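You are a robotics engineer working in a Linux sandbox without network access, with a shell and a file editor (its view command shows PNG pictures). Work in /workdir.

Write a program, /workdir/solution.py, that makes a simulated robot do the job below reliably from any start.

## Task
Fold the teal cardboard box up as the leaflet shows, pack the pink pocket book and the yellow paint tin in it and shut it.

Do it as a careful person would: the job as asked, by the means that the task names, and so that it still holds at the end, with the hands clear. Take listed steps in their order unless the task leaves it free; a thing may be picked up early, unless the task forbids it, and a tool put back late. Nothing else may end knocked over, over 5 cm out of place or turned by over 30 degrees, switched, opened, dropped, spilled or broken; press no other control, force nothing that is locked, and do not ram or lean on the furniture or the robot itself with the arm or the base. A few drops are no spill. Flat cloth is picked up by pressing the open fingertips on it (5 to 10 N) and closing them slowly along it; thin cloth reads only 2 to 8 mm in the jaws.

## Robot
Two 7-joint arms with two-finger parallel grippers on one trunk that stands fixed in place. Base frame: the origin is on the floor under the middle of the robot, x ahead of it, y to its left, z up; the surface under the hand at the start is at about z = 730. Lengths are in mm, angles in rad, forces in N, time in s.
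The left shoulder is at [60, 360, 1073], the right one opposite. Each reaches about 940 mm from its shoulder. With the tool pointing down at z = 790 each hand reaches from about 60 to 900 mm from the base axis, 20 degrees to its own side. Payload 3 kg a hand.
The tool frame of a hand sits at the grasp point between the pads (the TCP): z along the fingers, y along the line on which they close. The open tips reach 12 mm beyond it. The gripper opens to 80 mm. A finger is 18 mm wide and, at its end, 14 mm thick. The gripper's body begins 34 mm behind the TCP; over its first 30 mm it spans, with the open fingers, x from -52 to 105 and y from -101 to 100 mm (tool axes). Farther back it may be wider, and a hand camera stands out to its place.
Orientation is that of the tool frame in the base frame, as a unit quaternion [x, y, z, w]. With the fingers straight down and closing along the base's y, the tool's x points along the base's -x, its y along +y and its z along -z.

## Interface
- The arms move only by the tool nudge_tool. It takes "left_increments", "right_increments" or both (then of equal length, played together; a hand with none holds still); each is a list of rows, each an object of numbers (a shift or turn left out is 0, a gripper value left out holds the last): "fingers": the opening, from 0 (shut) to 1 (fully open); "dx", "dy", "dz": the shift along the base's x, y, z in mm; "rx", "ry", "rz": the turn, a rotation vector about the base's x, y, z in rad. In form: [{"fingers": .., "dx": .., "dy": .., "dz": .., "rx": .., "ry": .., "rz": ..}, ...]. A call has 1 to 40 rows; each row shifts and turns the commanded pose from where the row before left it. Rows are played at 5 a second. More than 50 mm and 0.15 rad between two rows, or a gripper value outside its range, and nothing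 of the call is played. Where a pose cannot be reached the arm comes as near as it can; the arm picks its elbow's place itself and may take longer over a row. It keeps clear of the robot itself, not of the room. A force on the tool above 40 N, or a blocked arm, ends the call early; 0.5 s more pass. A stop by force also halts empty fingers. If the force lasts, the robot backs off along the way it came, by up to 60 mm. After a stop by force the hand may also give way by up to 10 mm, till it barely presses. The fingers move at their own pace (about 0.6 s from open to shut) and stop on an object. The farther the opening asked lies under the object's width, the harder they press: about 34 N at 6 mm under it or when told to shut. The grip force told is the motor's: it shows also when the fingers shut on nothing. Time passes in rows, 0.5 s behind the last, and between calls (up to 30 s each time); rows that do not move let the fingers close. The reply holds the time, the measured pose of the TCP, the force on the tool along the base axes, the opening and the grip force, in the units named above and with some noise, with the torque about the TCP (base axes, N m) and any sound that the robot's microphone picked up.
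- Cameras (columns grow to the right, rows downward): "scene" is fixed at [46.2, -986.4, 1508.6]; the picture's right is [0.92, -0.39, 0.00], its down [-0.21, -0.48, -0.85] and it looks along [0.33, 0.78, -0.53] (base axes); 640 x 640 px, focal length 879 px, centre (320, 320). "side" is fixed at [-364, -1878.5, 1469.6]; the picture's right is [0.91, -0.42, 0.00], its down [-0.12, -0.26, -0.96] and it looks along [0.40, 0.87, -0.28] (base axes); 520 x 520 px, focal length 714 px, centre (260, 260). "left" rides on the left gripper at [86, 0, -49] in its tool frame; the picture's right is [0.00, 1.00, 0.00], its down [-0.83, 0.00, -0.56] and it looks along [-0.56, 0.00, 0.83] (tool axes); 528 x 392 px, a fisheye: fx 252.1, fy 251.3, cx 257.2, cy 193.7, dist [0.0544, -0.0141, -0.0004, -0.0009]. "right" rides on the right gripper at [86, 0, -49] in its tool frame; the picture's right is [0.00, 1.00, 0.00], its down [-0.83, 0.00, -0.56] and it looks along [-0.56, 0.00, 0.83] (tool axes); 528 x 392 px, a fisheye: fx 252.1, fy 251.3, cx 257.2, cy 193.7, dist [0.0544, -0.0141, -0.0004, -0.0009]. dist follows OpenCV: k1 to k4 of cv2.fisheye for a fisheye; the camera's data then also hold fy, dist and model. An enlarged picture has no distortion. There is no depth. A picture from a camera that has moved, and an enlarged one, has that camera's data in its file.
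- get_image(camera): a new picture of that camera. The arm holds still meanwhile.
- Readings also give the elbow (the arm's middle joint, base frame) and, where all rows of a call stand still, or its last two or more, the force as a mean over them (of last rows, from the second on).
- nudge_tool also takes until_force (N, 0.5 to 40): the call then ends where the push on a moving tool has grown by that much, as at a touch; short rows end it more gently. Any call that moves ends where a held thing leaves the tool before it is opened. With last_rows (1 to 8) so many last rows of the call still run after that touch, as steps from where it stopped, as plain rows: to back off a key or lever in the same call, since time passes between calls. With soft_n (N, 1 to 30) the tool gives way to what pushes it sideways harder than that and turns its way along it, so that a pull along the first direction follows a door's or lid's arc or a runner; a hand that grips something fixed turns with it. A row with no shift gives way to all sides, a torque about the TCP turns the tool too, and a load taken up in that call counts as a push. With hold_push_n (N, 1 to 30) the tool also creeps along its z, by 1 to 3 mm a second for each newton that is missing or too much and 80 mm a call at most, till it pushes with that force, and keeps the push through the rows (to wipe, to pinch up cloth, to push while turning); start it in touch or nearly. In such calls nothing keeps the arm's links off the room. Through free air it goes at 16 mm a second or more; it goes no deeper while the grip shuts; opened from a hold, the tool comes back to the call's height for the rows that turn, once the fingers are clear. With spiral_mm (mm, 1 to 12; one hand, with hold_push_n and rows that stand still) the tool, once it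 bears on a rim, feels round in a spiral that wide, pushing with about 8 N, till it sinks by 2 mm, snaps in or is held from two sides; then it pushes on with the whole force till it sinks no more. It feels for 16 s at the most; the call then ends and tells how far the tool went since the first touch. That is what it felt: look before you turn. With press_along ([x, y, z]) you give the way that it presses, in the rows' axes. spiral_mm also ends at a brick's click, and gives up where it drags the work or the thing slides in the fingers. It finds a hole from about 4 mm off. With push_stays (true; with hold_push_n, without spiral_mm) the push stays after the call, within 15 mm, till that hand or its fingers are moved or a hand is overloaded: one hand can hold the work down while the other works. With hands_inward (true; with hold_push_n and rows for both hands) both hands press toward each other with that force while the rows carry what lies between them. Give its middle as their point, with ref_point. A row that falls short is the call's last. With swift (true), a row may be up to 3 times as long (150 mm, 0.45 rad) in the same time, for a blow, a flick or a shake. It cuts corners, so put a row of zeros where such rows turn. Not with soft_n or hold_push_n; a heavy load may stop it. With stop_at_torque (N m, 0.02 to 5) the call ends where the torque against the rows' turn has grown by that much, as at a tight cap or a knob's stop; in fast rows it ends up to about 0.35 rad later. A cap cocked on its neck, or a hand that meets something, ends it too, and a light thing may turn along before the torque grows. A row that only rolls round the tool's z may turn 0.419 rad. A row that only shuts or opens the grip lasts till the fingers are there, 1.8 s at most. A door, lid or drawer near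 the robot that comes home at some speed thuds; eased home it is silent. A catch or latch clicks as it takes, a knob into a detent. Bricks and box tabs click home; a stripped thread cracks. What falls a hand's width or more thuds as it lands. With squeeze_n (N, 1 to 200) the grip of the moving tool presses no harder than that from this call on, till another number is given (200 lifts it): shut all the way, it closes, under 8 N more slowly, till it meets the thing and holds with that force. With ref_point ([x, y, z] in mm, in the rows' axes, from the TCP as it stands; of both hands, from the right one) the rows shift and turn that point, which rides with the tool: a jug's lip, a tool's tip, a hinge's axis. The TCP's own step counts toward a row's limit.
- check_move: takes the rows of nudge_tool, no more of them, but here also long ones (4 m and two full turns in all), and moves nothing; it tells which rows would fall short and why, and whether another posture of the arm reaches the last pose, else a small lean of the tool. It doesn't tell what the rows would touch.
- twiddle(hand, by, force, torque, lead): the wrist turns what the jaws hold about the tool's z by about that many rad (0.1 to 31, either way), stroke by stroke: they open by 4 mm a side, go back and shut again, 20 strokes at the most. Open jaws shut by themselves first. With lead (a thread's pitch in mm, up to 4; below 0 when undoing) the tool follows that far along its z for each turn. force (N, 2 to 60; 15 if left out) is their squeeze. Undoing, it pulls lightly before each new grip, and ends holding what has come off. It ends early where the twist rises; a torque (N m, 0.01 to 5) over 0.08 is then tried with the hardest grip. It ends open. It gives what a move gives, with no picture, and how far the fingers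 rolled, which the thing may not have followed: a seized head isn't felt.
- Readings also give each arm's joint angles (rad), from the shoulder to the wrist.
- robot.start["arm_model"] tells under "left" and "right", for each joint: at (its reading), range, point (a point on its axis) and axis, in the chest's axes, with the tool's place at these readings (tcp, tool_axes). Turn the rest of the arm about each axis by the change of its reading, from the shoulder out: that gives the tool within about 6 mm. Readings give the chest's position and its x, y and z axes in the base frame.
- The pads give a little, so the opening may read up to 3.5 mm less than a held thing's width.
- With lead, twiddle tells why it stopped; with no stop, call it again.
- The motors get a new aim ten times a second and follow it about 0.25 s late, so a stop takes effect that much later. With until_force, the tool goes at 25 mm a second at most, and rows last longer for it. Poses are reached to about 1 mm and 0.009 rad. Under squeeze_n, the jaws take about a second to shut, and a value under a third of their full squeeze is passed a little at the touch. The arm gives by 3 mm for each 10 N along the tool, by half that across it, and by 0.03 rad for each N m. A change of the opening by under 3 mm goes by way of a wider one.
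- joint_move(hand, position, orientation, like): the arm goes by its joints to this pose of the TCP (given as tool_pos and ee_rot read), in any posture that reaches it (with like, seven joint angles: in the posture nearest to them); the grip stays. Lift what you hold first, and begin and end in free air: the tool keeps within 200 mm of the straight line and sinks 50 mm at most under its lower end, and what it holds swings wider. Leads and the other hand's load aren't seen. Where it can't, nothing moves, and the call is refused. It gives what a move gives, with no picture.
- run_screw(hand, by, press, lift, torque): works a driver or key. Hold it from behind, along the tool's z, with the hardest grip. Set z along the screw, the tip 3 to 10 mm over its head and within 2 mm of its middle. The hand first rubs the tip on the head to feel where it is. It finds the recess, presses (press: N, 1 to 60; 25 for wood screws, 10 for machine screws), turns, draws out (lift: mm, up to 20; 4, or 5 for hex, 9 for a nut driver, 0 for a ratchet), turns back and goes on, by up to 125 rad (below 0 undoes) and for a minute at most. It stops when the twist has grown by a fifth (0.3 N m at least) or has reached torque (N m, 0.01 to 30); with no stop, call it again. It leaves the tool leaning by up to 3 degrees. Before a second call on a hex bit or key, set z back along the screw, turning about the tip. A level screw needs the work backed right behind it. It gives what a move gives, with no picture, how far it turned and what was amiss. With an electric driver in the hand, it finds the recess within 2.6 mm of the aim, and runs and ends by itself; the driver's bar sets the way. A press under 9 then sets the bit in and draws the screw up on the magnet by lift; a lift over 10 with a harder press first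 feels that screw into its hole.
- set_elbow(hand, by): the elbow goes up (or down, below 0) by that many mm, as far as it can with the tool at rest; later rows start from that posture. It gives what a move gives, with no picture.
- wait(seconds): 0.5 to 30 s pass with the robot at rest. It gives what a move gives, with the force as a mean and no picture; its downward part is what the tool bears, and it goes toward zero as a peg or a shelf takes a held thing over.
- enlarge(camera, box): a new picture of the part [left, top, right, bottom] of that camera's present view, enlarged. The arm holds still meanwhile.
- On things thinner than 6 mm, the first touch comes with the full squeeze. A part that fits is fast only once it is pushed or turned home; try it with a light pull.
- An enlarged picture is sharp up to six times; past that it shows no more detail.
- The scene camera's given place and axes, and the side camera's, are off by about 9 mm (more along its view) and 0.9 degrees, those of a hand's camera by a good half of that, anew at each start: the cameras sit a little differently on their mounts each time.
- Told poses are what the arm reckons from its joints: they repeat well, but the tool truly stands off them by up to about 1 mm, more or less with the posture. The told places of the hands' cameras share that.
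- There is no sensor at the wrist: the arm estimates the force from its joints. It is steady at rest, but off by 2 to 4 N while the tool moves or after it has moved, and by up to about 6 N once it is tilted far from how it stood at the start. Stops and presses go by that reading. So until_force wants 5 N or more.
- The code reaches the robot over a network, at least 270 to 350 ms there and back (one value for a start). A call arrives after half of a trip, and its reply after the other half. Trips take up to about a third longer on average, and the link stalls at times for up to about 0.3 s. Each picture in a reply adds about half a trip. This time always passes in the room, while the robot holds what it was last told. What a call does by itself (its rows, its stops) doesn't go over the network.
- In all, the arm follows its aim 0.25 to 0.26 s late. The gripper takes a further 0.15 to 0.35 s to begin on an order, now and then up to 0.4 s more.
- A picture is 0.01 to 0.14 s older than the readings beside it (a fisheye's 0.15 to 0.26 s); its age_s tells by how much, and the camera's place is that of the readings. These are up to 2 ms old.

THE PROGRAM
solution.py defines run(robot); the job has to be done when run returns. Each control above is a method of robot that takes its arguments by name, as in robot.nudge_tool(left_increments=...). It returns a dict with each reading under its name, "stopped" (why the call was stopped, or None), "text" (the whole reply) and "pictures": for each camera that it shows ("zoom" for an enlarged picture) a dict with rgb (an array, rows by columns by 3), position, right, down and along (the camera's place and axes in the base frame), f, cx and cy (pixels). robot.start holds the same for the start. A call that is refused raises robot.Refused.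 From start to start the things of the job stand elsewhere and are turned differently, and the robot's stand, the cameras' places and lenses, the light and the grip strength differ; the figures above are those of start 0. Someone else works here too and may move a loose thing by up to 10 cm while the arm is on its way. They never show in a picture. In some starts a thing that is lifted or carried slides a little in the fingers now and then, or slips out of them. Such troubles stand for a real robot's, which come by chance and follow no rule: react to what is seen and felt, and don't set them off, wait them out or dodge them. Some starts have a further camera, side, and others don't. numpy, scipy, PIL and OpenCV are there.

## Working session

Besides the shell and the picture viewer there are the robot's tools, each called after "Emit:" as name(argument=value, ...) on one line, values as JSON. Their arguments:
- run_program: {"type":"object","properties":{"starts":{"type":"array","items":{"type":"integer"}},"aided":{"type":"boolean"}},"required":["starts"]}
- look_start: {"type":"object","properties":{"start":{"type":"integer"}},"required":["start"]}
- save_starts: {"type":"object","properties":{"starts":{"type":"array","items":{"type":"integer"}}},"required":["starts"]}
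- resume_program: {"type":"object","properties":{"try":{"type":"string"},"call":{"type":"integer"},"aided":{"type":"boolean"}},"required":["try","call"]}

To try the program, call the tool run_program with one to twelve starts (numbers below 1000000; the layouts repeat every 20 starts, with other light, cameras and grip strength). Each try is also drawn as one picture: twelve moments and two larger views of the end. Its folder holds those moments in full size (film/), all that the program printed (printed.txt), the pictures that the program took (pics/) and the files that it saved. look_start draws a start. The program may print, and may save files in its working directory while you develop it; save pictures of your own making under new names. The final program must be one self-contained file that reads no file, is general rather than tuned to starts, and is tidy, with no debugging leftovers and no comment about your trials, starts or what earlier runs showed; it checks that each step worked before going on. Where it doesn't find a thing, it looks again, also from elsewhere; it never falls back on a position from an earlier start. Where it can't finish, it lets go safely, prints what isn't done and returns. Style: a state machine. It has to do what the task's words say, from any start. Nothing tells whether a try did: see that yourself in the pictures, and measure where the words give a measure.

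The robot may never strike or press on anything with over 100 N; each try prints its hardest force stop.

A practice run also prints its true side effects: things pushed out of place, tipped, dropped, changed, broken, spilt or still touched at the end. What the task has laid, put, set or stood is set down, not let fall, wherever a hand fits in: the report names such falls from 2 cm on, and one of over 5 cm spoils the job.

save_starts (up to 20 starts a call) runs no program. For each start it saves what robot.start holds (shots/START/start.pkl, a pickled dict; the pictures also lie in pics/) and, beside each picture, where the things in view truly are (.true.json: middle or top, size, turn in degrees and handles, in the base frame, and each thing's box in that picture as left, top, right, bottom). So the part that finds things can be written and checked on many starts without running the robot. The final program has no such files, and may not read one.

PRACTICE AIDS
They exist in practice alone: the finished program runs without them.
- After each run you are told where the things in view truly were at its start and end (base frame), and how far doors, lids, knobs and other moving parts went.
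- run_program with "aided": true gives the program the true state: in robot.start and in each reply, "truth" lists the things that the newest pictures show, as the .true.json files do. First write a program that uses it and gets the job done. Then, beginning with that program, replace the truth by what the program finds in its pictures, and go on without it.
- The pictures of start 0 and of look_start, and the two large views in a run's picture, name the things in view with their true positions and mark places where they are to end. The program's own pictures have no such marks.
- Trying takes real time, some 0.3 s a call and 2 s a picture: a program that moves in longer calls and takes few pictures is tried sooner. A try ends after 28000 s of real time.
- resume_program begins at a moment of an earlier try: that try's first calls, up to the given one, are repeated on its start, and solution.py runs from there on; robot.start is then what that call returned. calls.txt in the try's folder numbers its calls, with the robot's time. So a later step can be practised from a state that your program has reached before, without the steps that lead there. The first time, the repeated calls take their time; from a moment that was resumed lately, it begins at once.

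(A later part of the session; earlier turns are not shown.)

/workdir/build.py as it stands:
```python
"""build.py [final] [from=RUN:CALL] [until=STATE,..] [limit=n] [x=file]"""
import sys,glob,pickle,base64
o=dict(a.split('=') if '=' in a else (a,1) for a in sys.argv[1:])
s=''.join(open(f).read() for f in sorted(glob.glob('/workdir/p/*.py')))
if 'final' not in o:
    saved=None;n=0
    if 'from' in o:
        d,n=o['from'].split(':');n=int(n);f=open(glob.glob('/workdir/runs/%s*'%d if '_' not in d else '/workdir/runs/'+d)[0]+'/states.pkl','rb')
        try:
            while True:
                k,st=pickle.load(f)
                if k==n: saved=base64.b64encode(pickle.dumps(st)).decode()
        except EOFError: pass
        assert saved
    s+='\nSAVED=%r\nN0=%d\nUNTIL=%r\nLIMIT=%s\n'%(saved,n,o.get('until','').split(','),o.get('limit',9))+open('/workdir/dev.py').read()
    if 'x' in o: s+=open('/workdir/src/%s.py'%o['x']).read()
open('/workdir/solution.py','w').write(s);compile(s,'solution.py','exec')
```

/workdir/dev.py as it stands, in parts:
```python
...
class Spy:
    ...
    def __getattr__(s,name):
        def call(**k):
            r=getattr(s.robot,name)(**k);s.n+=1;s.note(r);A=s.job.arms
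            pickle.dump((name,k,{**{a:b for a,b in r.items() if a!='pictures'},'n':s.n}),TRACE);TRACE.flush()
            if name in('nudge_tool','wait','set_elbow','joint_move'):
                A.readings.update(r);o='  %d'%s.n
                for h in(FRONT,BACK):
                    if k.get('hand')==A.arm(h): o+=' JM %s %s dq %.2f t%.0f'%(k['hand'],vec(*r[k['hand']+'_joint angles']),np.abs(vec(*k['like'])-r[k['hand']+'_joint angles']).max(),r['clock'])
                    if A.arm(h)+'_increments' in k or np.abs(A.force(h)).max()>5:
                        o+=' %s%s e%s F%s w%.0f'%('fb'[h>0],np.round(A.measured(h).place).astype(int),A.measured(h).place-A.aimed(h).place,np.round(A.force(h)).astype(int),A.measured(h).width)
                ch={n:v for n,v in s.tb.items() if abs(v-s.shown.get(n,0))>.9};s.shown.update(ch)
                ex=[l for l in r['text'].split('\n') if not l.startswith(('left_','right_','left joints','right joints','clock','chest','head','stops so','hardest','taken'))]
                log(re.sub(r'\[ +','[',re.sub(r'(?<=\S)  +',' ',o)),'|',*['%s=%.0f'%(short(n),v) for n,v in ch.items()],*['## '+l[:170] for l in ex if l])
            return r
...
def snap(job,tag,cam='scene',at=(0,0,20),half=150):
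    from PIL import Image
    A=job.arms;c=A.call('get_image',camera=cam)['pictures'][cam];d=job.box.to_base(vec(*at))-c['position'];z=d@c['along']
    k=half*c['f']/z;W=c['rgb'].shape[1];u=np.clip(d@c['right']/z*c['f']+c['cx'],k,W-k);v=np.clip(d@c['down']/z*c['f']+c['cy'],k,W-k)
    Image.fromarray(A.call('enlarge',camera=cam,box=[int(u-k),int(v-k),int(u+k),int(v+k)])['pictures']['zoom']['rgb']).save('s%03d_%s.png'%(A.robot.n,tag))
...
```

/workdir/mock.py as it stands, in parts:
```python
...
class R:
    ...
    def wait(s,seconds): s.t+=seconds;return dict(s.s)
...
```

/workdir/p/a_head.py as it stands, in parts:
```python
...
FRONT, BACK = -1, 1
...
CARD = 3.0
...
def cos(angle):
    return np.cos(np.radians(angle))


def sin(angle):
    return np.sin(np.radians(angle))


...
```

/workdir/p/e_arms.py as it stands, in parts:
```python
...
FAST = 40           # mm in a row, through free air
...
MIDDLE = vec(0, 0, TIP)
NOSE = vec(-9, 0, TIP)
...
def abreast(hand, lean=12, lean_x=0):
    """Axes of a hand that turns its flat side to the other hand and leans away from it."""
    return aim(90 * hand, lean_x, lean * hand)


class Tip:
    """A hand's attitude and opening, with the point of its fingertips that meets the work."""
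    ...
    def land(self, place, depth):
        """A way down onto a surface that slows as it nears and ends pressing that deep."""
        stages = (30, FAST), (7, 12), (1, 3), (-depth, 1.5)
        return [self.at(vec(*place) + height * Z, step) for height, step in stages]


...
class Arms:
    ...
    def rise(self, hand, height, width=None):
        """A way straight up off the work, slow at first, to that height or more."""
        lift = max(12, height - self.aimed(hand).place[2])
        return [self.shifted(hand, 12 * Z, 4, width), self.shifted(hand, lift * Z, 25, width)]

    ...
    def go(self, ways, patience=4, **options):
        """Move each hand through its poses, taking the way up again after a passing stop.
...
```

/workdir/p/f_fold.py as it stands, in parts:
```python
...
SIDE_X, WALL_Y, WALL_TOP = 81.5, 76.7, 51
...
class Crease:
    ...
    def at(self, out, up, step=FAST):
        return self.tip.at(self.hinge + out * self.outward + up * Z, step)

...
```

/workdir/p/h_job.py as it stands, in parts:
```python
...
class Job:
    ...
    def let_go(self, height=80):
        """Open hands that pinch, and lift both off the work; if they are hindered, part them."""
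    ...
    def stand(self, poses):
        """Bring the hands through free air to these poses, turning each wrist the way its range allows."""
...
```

```bash
cd /workdir && cat > src/b1.py <<'EOF'


def experiment(job):
    arms=job.arms
    crease,start=job.crease('flap',30,38)
    holder=Tip(abreast(FRONT,14),40)
    tip=Tip(abreast(BACK,5),30,NOSE)
    job.stand({FRONT:holder.at((0,-5,70)),BACK:tip.at((0,315,62))})
    arms.go({FRONT:holder.land((0,-5,CARD),6)})
    def rising(angle,reach,step=FAST):
        return tip.at((0,WALL_Y+reach*cos(angle),max(2.5,reach*sin(angle)-10)),step)
    arms.go({BACK:[tip.at((0,315,12)),tip.at((0,315,2.5),3),rising(3,230,3)]})
    for lo,hi in (4,10),(12,30),(34,60),(64,92):
        arms.go({BACK:[rising(a,np.interp(a,(3,7,30,70),(229,221,221,226))) for a in np.linspace(lo,hi,8)]})
    arms.wait(2)
    snap(job,'up','side',(0,80,100),250)
    arms.go({BACK:[rising(a,np.interp(a,(30,70),(230,226))) for a in np.linspace(88,30,12)]+[rising(28,245)]})
    arms.go({BACK:arms.rise(BACK,190)})
    arms.wait(10)
    tip=Tip(abreast(BACK,3),50,MIDDLE)
    def onlid(angle,reach,step=FAST,up=CARD):
        return tip.at((0,WALL_Y+reach*cos(angle),reach*sin(angle)+up),step)
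    arms.go({BACK:[tip.at((0,200,180))]+[onlid(a,170) for a in np.linspace(48,20,8)]})
    arms.go({BACK:[onlid(a,170) for a in np.linspace(17,2,6)]})
    arms.go({BACK:[onlid(0,60,10)]+[onlid(0,60,1.5,-1)]})
    for t in 2,8,20:
        arms.wait(t)
        arms.go({BACK:arms.rise(BACK,80)})
        arms.go({BACK:tip.land((0,137,CARD),4)})
    job.let_go()
    arms.wait(5)
EOF
python3 build.py from=083_start76:180 x=b1
```

```text
(no output)
```

Emit:
resume_program(try="083_start76", call=180, aided=true)

```text
start 76: the program ran to its end; ended at 541 s after 38 calls; force stops 0; side effects: none; picture: runs/085_start76/film.png
truly, at the start (base frame, mm): teal cardboard box middle [464.0, -48.0, 731.0], turned 3.0 degrees; pink pocket book middle [451.0, 388.0, 740.0], turned 88.0 degrees; teal cardboard box inside top [464.0, -46.0, 733.0], turned 3.0 degrees; yellow paint tin middle [569.0, 335.0, 739.0], turned -33.0 degrees; teal cardboard box right front ear middle [574.0, -145.0, 731.0], turned to -0.0 degrees (shut 90.0, open 0.0); box leaflet middle [810.0, -33.0, 863.0], turned -80.0 degrees; teal cardboard box right side middle [569.0, -43.0, 731.0], turned to -0.0 degrees (shut 90.0, open 0.0); teal cardboard box front wall middle [469.0, -149.0, 731.0], turned to -0.0 degrees (shut 90.0, open 0.0); teal cardboard box wall top middle [470.0, -176.0, 731.0], turned to -0.0 degrees (shut 90.0, open 0.0); teal cardboard box inner wall middle [472.0, -203.0, 731.0], turned to 0.0 degrees (shut 90.0, open 0.0); teal cardboard box right back ear middle [564.0, 57.0, 731.0], turned to 0.0 degrees (shut 90.0, open 0.0); teal cardboard box lid flap middle [449.0, 239.0, 731.0], turned to 0.0 degrees (shut 90.0, open 0.0); brown sample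 album middle [729.0, -412.0, 1096.0], turned -90.0 degrees; teal cardboard box back wall middle [459.0, 53.0, 731.0], turned to -0.0 degrees (shut 90.0, open 0.0); teal cardboard box left front ear middle [364.0, -156.0, 731.0], turned to -0.0 degrees (shut 90.0, open 0.0); teal cardboard box lid middle [454.0, 148.0, 731.0], turned to 0.0 degrees (shut 90.0, open 0.0)
truly, at the end (base frame, mm): teal cardboard box middle [484.0, -145.0, 731.0], turned 0.0 degrees; pink pocket book middle [451.0, 388.0, 740.0], turned 88.0 degrees; teal cardboard box inside top [484.0, -144.0, 733.0], turned 0.0 degrees; yellow paint tin middle [569.0, 335.0, 739.0], turned -33.0 degrees; teal cardboard box wall top middle [484.0, -219.0, 780.0], turned to 85.5 degrees (shut 90.0, open 0.0); teal cardboard box back wall middle [484.0, -45.0, 733.0], turned to 2.9 degrees (shut 90.0, open 0.0); teal cardboard box inner wall middle [484.0, -215.0, 756.0], turned to 93.6 degrees (shut 90.0, open 0.0); teal cardboard box lid middle [484.0, 51.0, 741.0], turned to 3.0 degrees (shut 90.0, open 0.0); teal cardboard box front wall middle [484.0, -222.0, 756.0], turned to 89.4 degrees (shut 90.0, open 0.0); teal cardboard box right side middle [566.0, -145.0, 756.0], turned to 89.0 degrees (shut 90.0, open 0.0); teal cardboard box left back ear middle [429.0, -70.0, 756.0], turned to 85.3 degrees (shut 90.0, open 0.0); teal cardboard box right back ear middle [539.0, -70.0, 756.0], turned to 85.8 degrees (shut 90.0, open 0.0); teal cardboard box left side middle [402.0, -145.0, 756.0], turned to 89.1 degrees (shut 90.0, open 0.0); teal cardboard box left lid wing middle [388.0, 53.0, 742.0], turned to 0.3 degrees (shut 90.0, open 0.0); teal cardboard box right lid wing middle [579.0, 54.0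, 742.0], turned to 0.2 degrees (shut 90.0, open 0.0); teal cardboard box lid flap middle [484.0, 139.0, 757.0], turned to 20.0 degrees (shut 90.0, open 0.0)
truly, parts that move: teal cardboard box right front ear turns from 90 (shut) to 0 (open) degrees: -0 at the start, -18.6 to 90.1 on the way, 89.6 at the end; teal cardboard box right side turns from 90 (shut) to 0 (open) degrees: -0 at the start, -0 to 144.6 on the way, 89 at the end; teal cardboard box front wall turns from 90 (shut) to 0 (open) degrees: -0 at the start, -0 to 90.5 on the way, 89.4 at the end; teal cardboard box wall top turns from 90 (shut) to 0 (open) degrees: -0 at the start, -0 to 97.9 on the way, 85.5 at the end; teal cardboard box inner wall turns from 90 (shut) to 0 (open) degrees: 0 at the start, 0 to 109.6 on the way, 93.6 at the end; teal cardboard box right back ear turns from 90 (shut) to 0 (open) degrees: 0 at the start, -18.9 to 87.9 on the way, 85.8 at the end; teal cardboard box lid flap turns from 90 (shut) to 0 (open) degrees: 0 at the start, 0 to 46.4 on the way, 20 at the end; teal cardboard box back wall turns from 90 (shut) to 0 (open) degrees: -0 at the start, -0.3 to 69.7 on the way, 2.9 at the end
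```

```bash
cd /workdir && cut -c1-200 runs/085_start76/log.txt | sed -E 's/ f\[[^|]*w40 b/ b/' | tail -34; ls runs/085_start76/s*.png
```

```text
  182 JM right [-0.6 0.2 1. 2.5 -0.2 0.6 -0.9] dq 0.04 t418 |
  183 b[23 329 76] e[0. 0.7 0.4] F[-2 1 -2] w5 |
    fit 3 share 0.82 moved 0.4 (0.1s)
  186 f[-10 144 16] e[3. 0.5 11.6] F[1 -6 25] w40 | z=1
  187 b[22 328 14] e[-0.9 0.1 2.1] F[-5 3 4] w5 |
  188 b[23 323 14] e[-0.3 4.4 0.5] F[-3 11 -1] w4 |
  189 b[23 310 43] e[-0.2 4. 1.4] F[-3 10 2] w4 | fl=46
  190 b[23 328 28] e[0. 0.1 0.3] F[-2 0 -2] w5 | fl=20
  191 b[23 328 80] e[-0.2 -0.1 0.2] F[0 1 -2] w5 | x=483
  192 b[-1 326 74] e[-1.1 0.7 0.1] F[0 2 -1] w30 |
  193 f[1 0 19] e[0.6 0.2 7.9] F[-5 -4 17] w40 | z=0
  194 b[-1 317 14] e[-0.6 0.8 0.1] F[-1 2 -2] w30 |
  195 b[-1 306 40] e[-0.8 2.1 -0. ] F[0 5 0] w30 | li=3 fl=41
  196 b[-1 279 112] e[-1. 0.8 0.3] F[2 5 -3] w30 | ba=12 li=14 fl=40
  197 b[-1 199 197] e[-1.3 -0. 0.6] F[1 4 -1] w30 | ba=36 li=24 fl=28
  198 b[-1 79 228] e[-1.2 0.2 0.7] F[-1 5 -1] w30 | ba=70 fl=26 eNb=88 eFb=88
  199 f[1 0 19] e[1.3 0.3 7.8] F[0 -2 17] w40 |
  202 b[-1 303 116] e[-1. 0.4 -0.1] F[-2 1 -1] w30 | ba=31 li=10 fl=21 eNb=85 eFb=86
  203 b[-1 304 190] e[-1.4 0.6 -0.1] F[0 1 -1] w30 |
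  204 f[1 1 19] e[1.4 0.4 7.8] F[0 -1 18] w40 |
  205 b[-2 237 73] e[-1.7 -0.2 -0.1] F[0 1 0] w50 | ba=15 li=6
  206 b[-1 248 21] e[-1. 0.9 0.1] F[-1 4 0] w50 | ba=0 li=2
  207 b[-2 137 15] e[-1.9 -0.4 4.2] F[-2 5 10] w50 | li=0
  208 b[-2 137 15] e[-1.9 -0.4 4.2] F[-2 6 10] w50 |
  209 b[-1 137 80] e[-1.4 0.1 -0.1] F[0 2 -1] w50 | ba=3 li=3
  210 b[-1 138 15] e[-1.5 -0.1 4.2] F[-3 4 8] w50 | ba=0 li=0
  211 b[-1 138 15] e[-1.4 -0.1 4.2] F[-3 3 8] w50 |
  212 b[-2 138 80] e[-1.9 -0.1 -0.2] F[0 2 0] w50 | ba=3 li=3
  213 b[-1 137 16] e[-1.3 -0.4 4.3] F[-2 4 8] w50 | ba=0 li=0
  214 b[-1 137 16] e[-1.2 -0.5 4.3] F[-1 5 8] w50 |
  215 b[-1 138 80] e[-1.4 0.3 0.5] F[-2 3 -2] w50 | ba=3 li=3
  216 b[-2 138 15] e[-1.7 0.1 4. ] F[-4 5 9] w50 | ba=0 li=0
  217 b[-2 137 80] e[-1.6 -0.4 0. ] F[-1 1 -2] w50 | ba=3 li=3
  218 |
runs/085_start76/s201_up.png
```

View /workdir/runs/085_start76/s201_up.png

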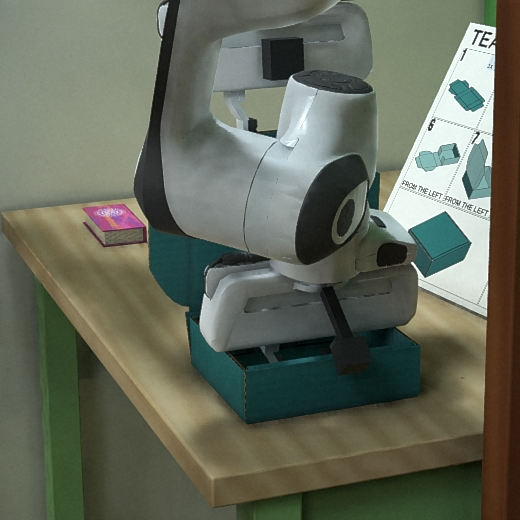

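```bash
cd /workdir && sed -i "s/\*\['%s=%.0f'%(short(n),v) for n,v in ch.items()\]/*['%s=%.*f'%(short(n),n in('back','lid') and abs(v)<10,v) for n,v in ch.items()]/" dev.py && cat > src/b2.py <<'EOF'


def experiment(job):
    arms=job.arms
    crease,start=job.crease('flap',30,38)
    holder=Tip(abreast(FRONT,14),40)
    tip=Tip(abreast(BACK,5),30,NOSE)
    job.stand({FRONT:holder.at((0,-5,70)),BACK:tip.at((0,315,62))})
    arms.go({FRONT:holder.land((0,-5,CARD),6)})
    def rising(angle,reach,step=FAST):
        return tip.at((0,WALL_Y+reach*cos(angle),max(2.5,reach*sin(angle)-10)),step)
    arms.go({BACK:[tip.at((0,315,12)),tip.at((0,315,2.5),3),rising(3,230,3)]})
    for lo,hi in (4,10),(12,30),(34,60),(64,75):
        arms.go({BACK:[rising(a,np.interp(a,(3,7,30,60),(229,223,225,227))) for a in np.linspace(lo,hi,8)]})
    def behind(angle,reach,lean):
        return Tip(abreast(BACK,lean),30,NOSE).at((0,WALL_Y+reach*cos(angle)+1.5,reach*sin(angle)),12)
    for a,r,l in (80,180,22),(85,120,25),(88,70,25),(90,42,25):
        arms.go({BACK:[behind(a,r,l)]})
    arms.wait(2)
    snap(job,'up','side',(0,80,100),250)
    for a,r,l in (88,70,25),(85,120,25),(80,180,22),(75,210,5):
        arms.go({BACK:[behind(a,r,l)]})
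    arms.go({BACK:[rising(a,np.interp(a,(30,70),(230,226))) for a in np.linspace(72,30,12)]+[rising(28,245)]})
    arms.go({BACK:arms.rise(BACK,210)})
    tip=Tip(abreast(BACK,3),50,MIDDLE)
    def onlid(angle,reach,step=FAST,up=CARD):
        return tip.at((0,WALL_Y+reach*cos(angle),reach*sin(angle)+up),step)
    arms.go({BACK:[tip.at((0,180,200))]+[onlid(a,180) for a in np.linspace(55,20,8)]})
    arms.go({BACK:[onlid(a,180) for a in np.linspace(17,0,7)]})
    arms.go({BACK:arms.rise(BACK,80)})
    arms.go({BACK:tip.land((0,257,CARD),0)})
    arms.go({BACK:[onlid(0,50,10)]+[onlid(0,50,1.5,-1)]})
    for t in 2,8:
        arms.wait(t)
        arms.go({BACK:arms.rise(BACK,80)})
        arms.go({BACK:tip.land((0,127,CARD),4)})
    job.let_go()
    arms.wait(5)
EOF
python3 build.py from=083_start76:180 x=b2
```

```text
(no output)
```

Emit:
resume_program(try="083_start76", call=180, aided=true)

```text
start 76: the program ran to its end; ended at 524 s after 44 calls; force stops 0; side effects: bx lid is still touched; picture: runs/086_start76/film.png
truly, at the start (base frame, mm): teal cardboard box middle [464.0, -48.0, 731.0], turned 3.0 degrees; pink pocket book middle [451.0, 388.0, 740.0], turned 88.0 degrees; teal cardboard box inside top [464.0, -46.0, 733.0], turned 3.0 degrees; yellow paint tin middle [569.0, 335.0, 739.0], turned -33.0 degrees; teal cardboard box right front ear middle [574.0, -145.0, 731.0], turned to -0.0 degrees (shut 90.0, open 0.0); box leaflet middle [810.0, -33.0, 863.0], turned -80.0 degrees; teal cardboard box right side middle [569.0, -43.0, 731.0], turned to -0.0 degrees (shut 90.0, open 0.0); teal cardboard box front wall middle [469.0, -149.0, 731.0], turned to -0.0 degrees (shut 90.0, open 0.0); teal cardboard box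 wall top middle [470.0, -176.0, 731.0], turned to -0.0 degrees (shut 90.0, open 0.0); teal cardboard box inner wall middle [472.0, -203.0, 731.0], turned to 0.0 degrees (shut 90.0, open 0.0); teal cardboard box right back ear middle [564.0, 57.0, 731.0], turned to 0.0 degrees (shut 90.0, open 0.0); teal cardboard box lid flap middle [449.0, 239.0, 731.0], turned to 0.0 degrees (shut 90.0, open 0.0); brown sample album middle [729.0, -412.0, 1096.0], turned -90.0 degrees; teal cardboard box back wall middle [459.0, 53.0, 731.0], turned to -0.0 degrees (shut 90.0, open 0.0); teal cardboard box left front ear middle [364.0, -156.0, 731.0], turned to -0.0 degrees (shut 90.0, open 0.0); teal cardboard box lid middle [454.0, 148.0, 731.0], turned to 0.0 degrees (shut 90.0, open 0.0)
truly, at the end (base frame, mm): teal cardboard box middle [484.0, -163.0, 731.0], turned 0.0 degrees; pink pocket book middle [451.0, 388.0, 740.0], turned 88.0 degrees; teal cardboard box inside top [484.0, -162.0, 733.0], turned 0.0 degrees; yellow paint tin middle [569.0, 335.0, 739.0], turned -33.0 degrees; teal cardboard box lid middle [483.0, -58.0, 815.0], turned to 87.0 degrees (shut 90.0, open 0.0); teal cardboard box back wall middle [483.0, -64.0, 739.0], turned to 17.0 degrees (shut 90.0, open 0.0); teal cardboard box wall top middle [485.0, -237.0, 780.0], turned to 85.5 degrees (shut 90.0, open 0.0); teal cardboard box right back ear middle [539.0, -88.0, 756.0], turned to 85.7 degrees (shut 90.0, open 0.0); teal cardboard box left back ear middle [429.0, -88.0, 756.0], turned to 85.2 degrees (shut 90.0, open 0.0); teal cardboard box right side middle [566.0, -163.0, 756.0], turned to 89.0 degrees (shut 90.0, open 0.0); teal cardboard box left side middle [402.0, -164.0, 756.0],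 turned to 89.2 degrees (shut 90.0, open 0.0); teal cardboard box inner wall middle [485.0, -233.0, 756.0], turned to 93.6 degrees (shut 90.0, open 0.0); teal cardboard box right lid wing middle [579.0, -58.0, 818.0], turned to 0.2 degrees (shut 90.0, open 0.0); teal cardboard box left lid wing middle [388.0, -60.0, 818.0], turned to 0.4 degrees (shut 90.0, open 0.0); teal cardboard box front wall middle [485.0, -240.0, 756.0], turned to 89.4 degrees (shut 90.0, open 0.0); teal cardboard box lid flap middle [483.0, -78.0, 904.0], turned to -7.5 degrees (shut 90.0, open 0.0)
truly, parts that move: teal cardboard box right front ear turns from 90 (shut) to 0 (open) degrees: -0 at the start, -0 to 89.6 on the way, 89.6 at the end; teal cardboard box right side turns from 90 (shut) to 0 (open) degrees: -0 at the start, -0 to 89 on the way, 89 at the end; teal cardboard box front wall turns from 90 (shut) to 0 (open) degrees: -0 at the start, -0 to 89.4 on the way, 89.4 at the end; teal cardboard box wall top turns from 90 (shut) to 0 (open) degrees: -0 at the start, -0 to 85.5 on the way, 85.5 at the end; teal cardboard box inner wall turns from 90 (shut) to 0 (open) degrees: 0 at the start, 0 to 93.6 on the way, 93.6 at the end; teal cardboard box right back ear turns from 90 (shut) to 0 (open) degrees: 0 at the start, 0 to 86.9 on the way, 85.7 at the end; teal cardboard box lid flap turns from 90 (shut) to 0 (open) degrees: 0 at the start, -30.3 to 46.2 on the way, -7.5 at the end; teal cardboard box back wall turns from 90 (shut) to 0 (open) degrees: -0 at the start, -0.2 to 58 on the way, 17 at the end
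```

```bash
cd /workdir && cut -c1-200 runs/086_start76/log.txt | sed -E 's/ f\[[^|]*w40 b/ b/' | tail -33; ls runs/086_start76/s*.png
```

```text
  190 b[23 328 28] e[0.1 0.1 0. ] F[-2 1 -3] w5 | fl=20
  191 b[23 328 80] e[-0.5 0.2 0.1] F[0 1 -1] w5 | x=483
  192 b[-1 326 74] e[-0.7 1.1 0.7] F[1 1 -2] w30 |
  193 f[0 1 19] e[0. 0.5 8. ] F[-6 -4 20] w40 | z=0
  194 b[0 317 14] e[-0.3 0.6 0.3] F[-1 1 -1] w30 |
  195 b[-1 308 40] e[-1. 1.8 0.4] F[1 4 -1] w30 | ba=1.1 li=3.4 fl=34
  196 b[-1 283 114] e[-1.3 1.2 -0.1] F[-1 6 -2] w30 | ba=14 li=13 fl=31
  197 b[-2 201 198] e[-1.9 1. 0.4] F[0 3 -1] w30 | ba=42 li=17 fl=27 eNb=85
  198 b[-1 146 221] e[-1.1 0.9 -0. ] F[-1 4 1] w30 | ba=58 fl=26 eNb=87 eFb=87
  199 b[-1 123 186] e[-1.1 0.4 1.3] F[-1 3 2] w30 | ba=46 li=45 fl=21 eNb=86 eFb=86
  200 b[-2 103 126] e[-1.6 0.7 -0.5] F[0 1 0] w30 | ba=27 li=82
  201 b[-1 96 78] e[-1. 1.7 1. ] F[-1 6 2] w30 | ba=17 li=111 fl=-1
  202 b[-1 96 60] e[-0.8 4. 10.3] F[-8 14 26] w30 | ba=-0.1 li=131 fl=-18
  203 b[-1 95 60] e[-0.7 3.9 10.3] F[-7 15 26] w30 | x=484
  206 b[-1 95 77] e[-1.3 1.2 -0.6] F[-1 4 -2] w30 | ba=18 li=110 fl=-7
  207 b[-2 103 127] e[-1.5 1.1 -0.2] F[0 1 0] w30 | ba=21 li=88 fl=-3
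  208 b[-2 124 185] e[-1.8 1.2 0.2] F[-1 1 1] w30 | ba=17 li=78
  209 b[-1 143 214] e[-1.3 0.9 -0. ] F[-2 2 0] w30 | ba=16 li=75
  210 b[-2 303 116] e[-1.5 -0.1 -0.4] F[-2 2 -2] w30 |
  211 b[-2 303 210] e[-2. 0. 0.3] F[-1 2 0] w30 |
  212 b[-2 247 76] e[-2. 0.6 -0.6] F[0 2 0] w50 |
  213 b[-1 258 15] e[-1.3 1. -0.3] F[0 1 -1] w50 |
  214 b[-2 258 79] e[-1.5 0.7 -0.9] F[-2 2 -1] w50 |
  215 b[-2 258 14] e[-1.6 0.4 -0.7] F[0 2 1] w50 |
  216 b[-1 131 13] e[-0.9 3.6 2.2] F[-3 12 5] w50 | ba=32 li=102 fl=-30
  217 b[-1 131 13] e[-0.5 3.6 2. ] F[-3 12 4] w50 |
  218 b[-2 128 80] e[-2.4 0.6 -0.1] F[-2 2 -1] w50 | ba=22 li=90 fl=-8
  219 b[-1 131 18] e[-0.5 3.5 6.3] F[-4 13 15] w50 | ba=-0.1 li=128
  220 b[0 131 17] e[-0.3 3.6 5.9] F[-2 13 16] w50 | y=-147
  221 b[-3 129 80] e[-2.7 0.9 -0.4] F[0 2 0] w50 | ba=20 li=92
  222 b[-1 131 18] e[-0.6 3.2 6.5] F[-5 16 18] w50 | ba=-0.1 li=128
  223 b[-2 129 79] e[-1.5 1.5 -0.9] F[-1 2 -1] w50 | y=-163 ba=17 li=87
  224 |
runs/086_start76/s205_up.png
```

```bash
cd /workdir && cat > src/b3.py <<'EOF'


def experiment(job):
    arms=job.arms
    crease,start=job.crease('flap',30,38)
    brace=Tip(abreast(FRONT, 18), 78, MIDDLE)
    tip=Tip(abreast(BACK,5),30,NOSE)
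    job.stand({FRONT:brace.at((0,-80,85)),BACK:tip.at((0,315,62))})
    arms.go({FRONT:brace.land((0,-75.2,WALL_TOP+1),7)})
    def rising(angle,reach,step=FAST):
        return tip.at((0,WALL_Y+reach*cos(angle),max(2.5,reach*sin(angle)-10)),step)
    arms.go({BACK:[tip.at((0,315,12)),tip.at((0,315,2.5),3),rising(3,230,3)]})
    for lo,hi in (4,10),(12,30),(34,60),(64,90),(92,98),(99,103),(104,108):
        arms.go({BACK:[rising(a,np.interp(a,(3,7,30,60),(229,223,225,227))) for a in np.linspace(lo,hi,8)]})
    snap(job,'up','side',(0,80,100),250)
    for lo,hi in (104,80),(76,60),(57,45),(43,38):
        arms.go({BACK:[rising(a,np.interp(a,(40,70),(232,227))) for a in np.linspace(lo,hi,6)]})
    arms.go({BACK:[rising(38,250)]})
    arms.go({BACK:arms.rise(BACK,230)})
    tip=Tip(abreast(BACK,3),50,MIDDLE)
    def onlid(angle,reach,step=FAST,up=CARD):
        return tip.at((0,WALL_Y+reach*cos(angle),reach*sin(angle)+up),step)
    arms.go({BACK:[tip.at((0,130,220))]+[onlid(a,180) for a in np.linspace(70,45,8)]})
    arms.go({BACK:[onlid(a,180) for a in np.linspace(42,20,8)]})
    arms.go({BACK:[onlid(a,180) for a in np.linspace(17,0,7)]})
    arms.go({BACK:arms.rise(BACK,80)})
    arms.go({BACK:tip.land((0,127,CARD),4)})
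    for t in 2,15:
        arms.wait(t)
        arms.go({BACK:arms.rise(BACK,80)})
        arms.go({BACK:tip.land((0,127,CARD),4)})
    job.let_go()
    arms.wait(30)
EOF
python3 build.py from=083_start76:180 x=b3
```

```text
(no output)
```

Emit:
resume_program(try="083_start76", call=180, aided=true)

```text
start 76: the program ran to its end; ended at 552 s after 42 calls; force stops 0; side effects: none; picture: runs/087_start76/film.png
truly, at the start (base frame, mm): teal cardboard box middle [464.0, -48.0, 731.0], turned 3.0 degrees; pink pocket book middle [451.0, 388.0, 740.0], turned 88.0 degrees; teal cardboard box inside top [464.0, -46.0, 733.0], turned 3.0 degrees; yellow paint tin middle [569.0, 335.0, 739.0], turned -33.0 degrees; teal cardboard box right front ear middle [574.0, -145.0, 731.0], turned to -0.0 degrees (shut 90.0, open 0.0); box leaflet middle [810.0, -33.0, 863.0], turned -80.0 degrees; teal cardboard box right side middle [569.0, -43.0, 731.0], turned to -0.0 degrees (shut 90.0, open 0.0); teal cardboard box front wall middle [469.0, -149.0, 731.0], turned to -0.0 degrees (shut 90.0, open 0.0); teal cardboard box wall top middle [470.0, -176.0, 731.0], turned to -0.0 degrees (shut 90.0, open 0.0); teal cardboard box inner wall middle [472.0, -203.0, 731.0], turned to 0.0 degrees (shut 90.0, open 0.0); teal cardboard box right back ear middle [564.0, 57.0, 731.0], turned to 0.0 degrees (shut 90.0, open 0.0); teal cardboard box lid flap middle [449.0, 239.0, 731.0], turned to 0.0 degrees (shut 90.0, open 0.0); brown sample album middle [729.0, -412.0, 1096.0], turned -90.0 degrees; teal cardboard box back wall middle [459.0, 53.0, 731.0], turned to -0.0 degrees (shut 90.0, open 0.0); teal cardboard box left front ear middle [364.0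, -156.0, 731.0], turned to -0.0 degrees (shut 90.0, open 0.0); teal cardboard box lid middle [454.0, 148.0, 731.0], turned to 0.0 degrees (shut 90.0, open 0.0)
truly, at the end (base frame, mm): teal cardboard box middle [484.0, -146.0, 731.0], turned 0.0 degrees; pink pocket book middle [451.0, 388.0, 740.0], turned 88.0 degrees; yellow paint tin middle [569.0, 335.0, 739.0], turned -33.0 degrees; teal cardboard box wall top middle [484.0, -219.0, 780.0], turned to 85.6 degrees (shut 90.0, open 0.0); teal cardboard box front wall middle [484.0, -223.0, 756.0], turned to 89.4 degrees (shut 90.0, open 0.0); teal cardboard box inner wall middle [484.0, -215.0, 756.0], turned to 93.5 degrees (shut 90.0, open 0.0); teal cardboard box back wall middle [483.0, -45.0, 732.0], turned to 1.9 degrees (shut 90.0, open 0.0); teal cardboard box right back ear middle [538.0, -70.0, 756.0], turned to 85.8 degrees (shut 90.0, open 0.0); teal cardboard box left back ear middle [428.0, -70.0, 756.0], turned to 85.3 degrees (shut 90.0, open 0.0); teal cardboard box lid middle [483.0, 50.0, 739.0], turned to 2.6 degrees (shut 90.0, open 0.0); teal cardboard box right side middle [566.0, -146.0, 756.0], turned to 89.0 degrees (shut 90.0, open 0.0); teal cardboard box left side middle [402.0, -146.0, 756.0], turned to 89.0 degrees (shut 90.0, open 0.0); teal cardboard box right lid wing middle [579.0, 54.0, 739.0], turned to 0.2 degrees (shut 90.0, open 0.0); teal cardboard box left lid wing middle [388.0, 53.0, 739.0], turned to 0.4 degrees (shut 90.0, open 0.0); teal cardboard box lid flap middle [483.0, 139.0, 753.0], turned to 20.3 degrees (shut 90.0, open 0.0); box leaflet middle [810.0, -33.0, 863.0], turned -80.0 degrees
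truly, parts that move: teal cardboard box right front ear turns from 90 (shut) to 0 (open) degrees: -0 at the start, -0 to 89.6 on the way, 89.6 at the end; teal cardboard box right side turns from 90 (shut) to 0 (open) degrees: -0 at the start, -0 to 89 on the way, 89 at the end; teal cardboard box front wall turns from 90 (shut) to 0 (open) degrees: -0 at the start, -0 to 90.5 on the way, 89.4 at the end; teal cardboard box wall top turns from 90 (shut) to 0 (open) degrees: -0 at the start, -0 to 85.6 on the way, 85.6 at the end; teal cardboard box inner wall turns from 90 (shut) to 0 (open) degrees: 0 at the start, 0 to 93.6 on the way, 93.5 at the end; teal cardboard box right back ear turns from 90 (shut) to 0 (open) degrees: 0 at the start, 0 to 90 on the way, 85.8 at the end; teal cardboard box lid flap turns from 90 (shut) to 0 (open) degrees: 0 at the start, 0 to 46.2 on the way, 20.3 at the end; teal cardboard box back wall turns from 90 (shut) to 0 (open) degrees: -0 at the start, -0.2 to 90.5 on the way, 1.9 at the end
```

```bash
cd /workdir && cut -c1-200 runs/087_start76/log.txt | sed -E 's/ f\[[^|]*w(78|79|80) b/ b/' | tail -33; ls runs/087_start76/s*.png
```

```text
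  188 f[-10 144 16] e[3.7 0.3 11.4] F[3 -3 24] w40 b[22 323 14] e[-0.6 4.7 0.3] F[-3 11 -1] w4 |
  189 f[-10 143 16] e[3.7 0.1 11.4] F[4 -4 23] w40 b[23 310 43] e[-0.4 3.5 1.4] F[-3 11 2] w4 | fl=46
  190 f[-10 143 16] e[3.7 0.1 11.4] F[3 -4 24] w40 b[23 328 28] e[0.1 0.1 0. ] F[-2 1 -3] w5 | fl=20
  191 f[-13 144 80] e[-0.1 0.2 0.4] F[1 -1 -1] w40 b[23 328 80] e[-0.5 0.2 0.1] F[0 1 -1] w5 | x=483
  192 b[0 326 74] e[-0.1 1.1 0.4] F[1 1 -2] w30 |
  193 f[0 -78 62] e[0.3 0.5 5.9] F[-3 -2 14] w78 |
  194 b[0 317 14] e[-0.4 0.5 0. ] F[1 1 -1] w30 |
  195 b[-1 309 40] e[-0.8 2.1 0.2] F[-1 5 -2] w30 | ba=1.4 li=3.4 fl=33 z=0
  196 b[-1 283 114] e[-1.2 1.4 -0.3] F[-1 5 -1] w30 | ba=13 li=13 fl=31 ti=1 z=1
  197 b[-1 201 198] e[-1.5 0.9 0.3] F[-2 2 0] w30 | fr=90 ba=38 li=19 fl=27 ti=2 z=3
  198 b[-1 88 229] e[-1.3 1.2 0.2] F[0 2 0] w30 | ba=71 fl=25 eNb=88 eFb=88 ti=1 z=1
  199 b[-1 56 226] e[-1.3 0.9 0. ] F[-1 1 -1] w30 | fr=89 ba=81 ti=0
  200 b[-1 36 223] e[-1.1 0.7 0. ] F[-2 1 0] w30 | ba=87 li=18 eNb=89 eFb=89
  201 b[-1 18 218] e[-1.1 1.2 0.3] F[-1 3 1] w30 | ba=90 li=19 fl=24
  204 b[-2 127 225] e[-1.5 0.6 0.1] F[0 2 0] w30 | ba=68 li=11 fl=22 eNb=88 eFb=88
  205 b[-1 202 200] e[-1.2 1. 0.5] F[0 2 -1] w30 | ba=50 li=8.2 fl=21 eNb=86 eFb=86
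  206 b[-1 251 165] e[-1.2 0.8 0.3] F[0 1 -2] w30 | ba=42 li=7.1 z=0
  207 b[-1 271 144] e[-0.9 1.1 -0.3] F[-1 1 -1] w30 |
  208 b[-2 284 155] e[-1.9 0.7 0.1] F[-1 2 0] w30 |
  209 b[-2 284 230] e[-1.8 0.3 -0.1] F[0 2 -3] w30 | x=484
  210 b[-1 206 142] e[-1. 1.1 0. ] F[0 2 -2] w50 | ba=38
  211 b[-1 246 76] e[-0.9 -0. -0.6] F[1 3 -1] w50 | ba=16 li=3.3
  212 b[0 258 16] e[-0.4 1. 0.3] F[-2 4 1] w50 | ba=-0.1 li=0.1 z=1
  213 b[0 259 80] e[-0.3 1.5 -0.5] F[-1 2 -2] w50 | ba=5.1 li=3.3 z=0
  214 b[-1 128 15] e[-0.8 0.4 4. ] F[-2 6 9] w50 | ba=-0.1 li=0.1
  215 b[-1 128 15] e[-0.8 0.4 4. ] F[-2 6 9] w50 |
  216 b[-1 128 80] e[-0.6 0.5 0.2] F[-1 0 -2] w50 | ba=2.5 li=2.7
  217 b[-1 128 15] e[-0.7 0.2 4.1] F[-4 4 8] w50 | ba=-0.1 li=0.1
  218 b[-1 128 15] e[-0.6 0.2 4.2] F[-2 3 8] w50 |
  219 b[-1 129 80] e[-0.9 1.4 -0.5] F[0 1 -1] w50 | ba=1.8 li=2.6
  220 b[0 128 15] e[-0.4 0.7 4.1] F[-2 4 8] w50 | ba=-0.1 li=0.1
  221 b[0 128 80] e[-0.3 0.7 -0.1] F[0 2 0] w50 | ba=1.9 li=2.6
  222 |
runs/087_start76/s203_up.png
```

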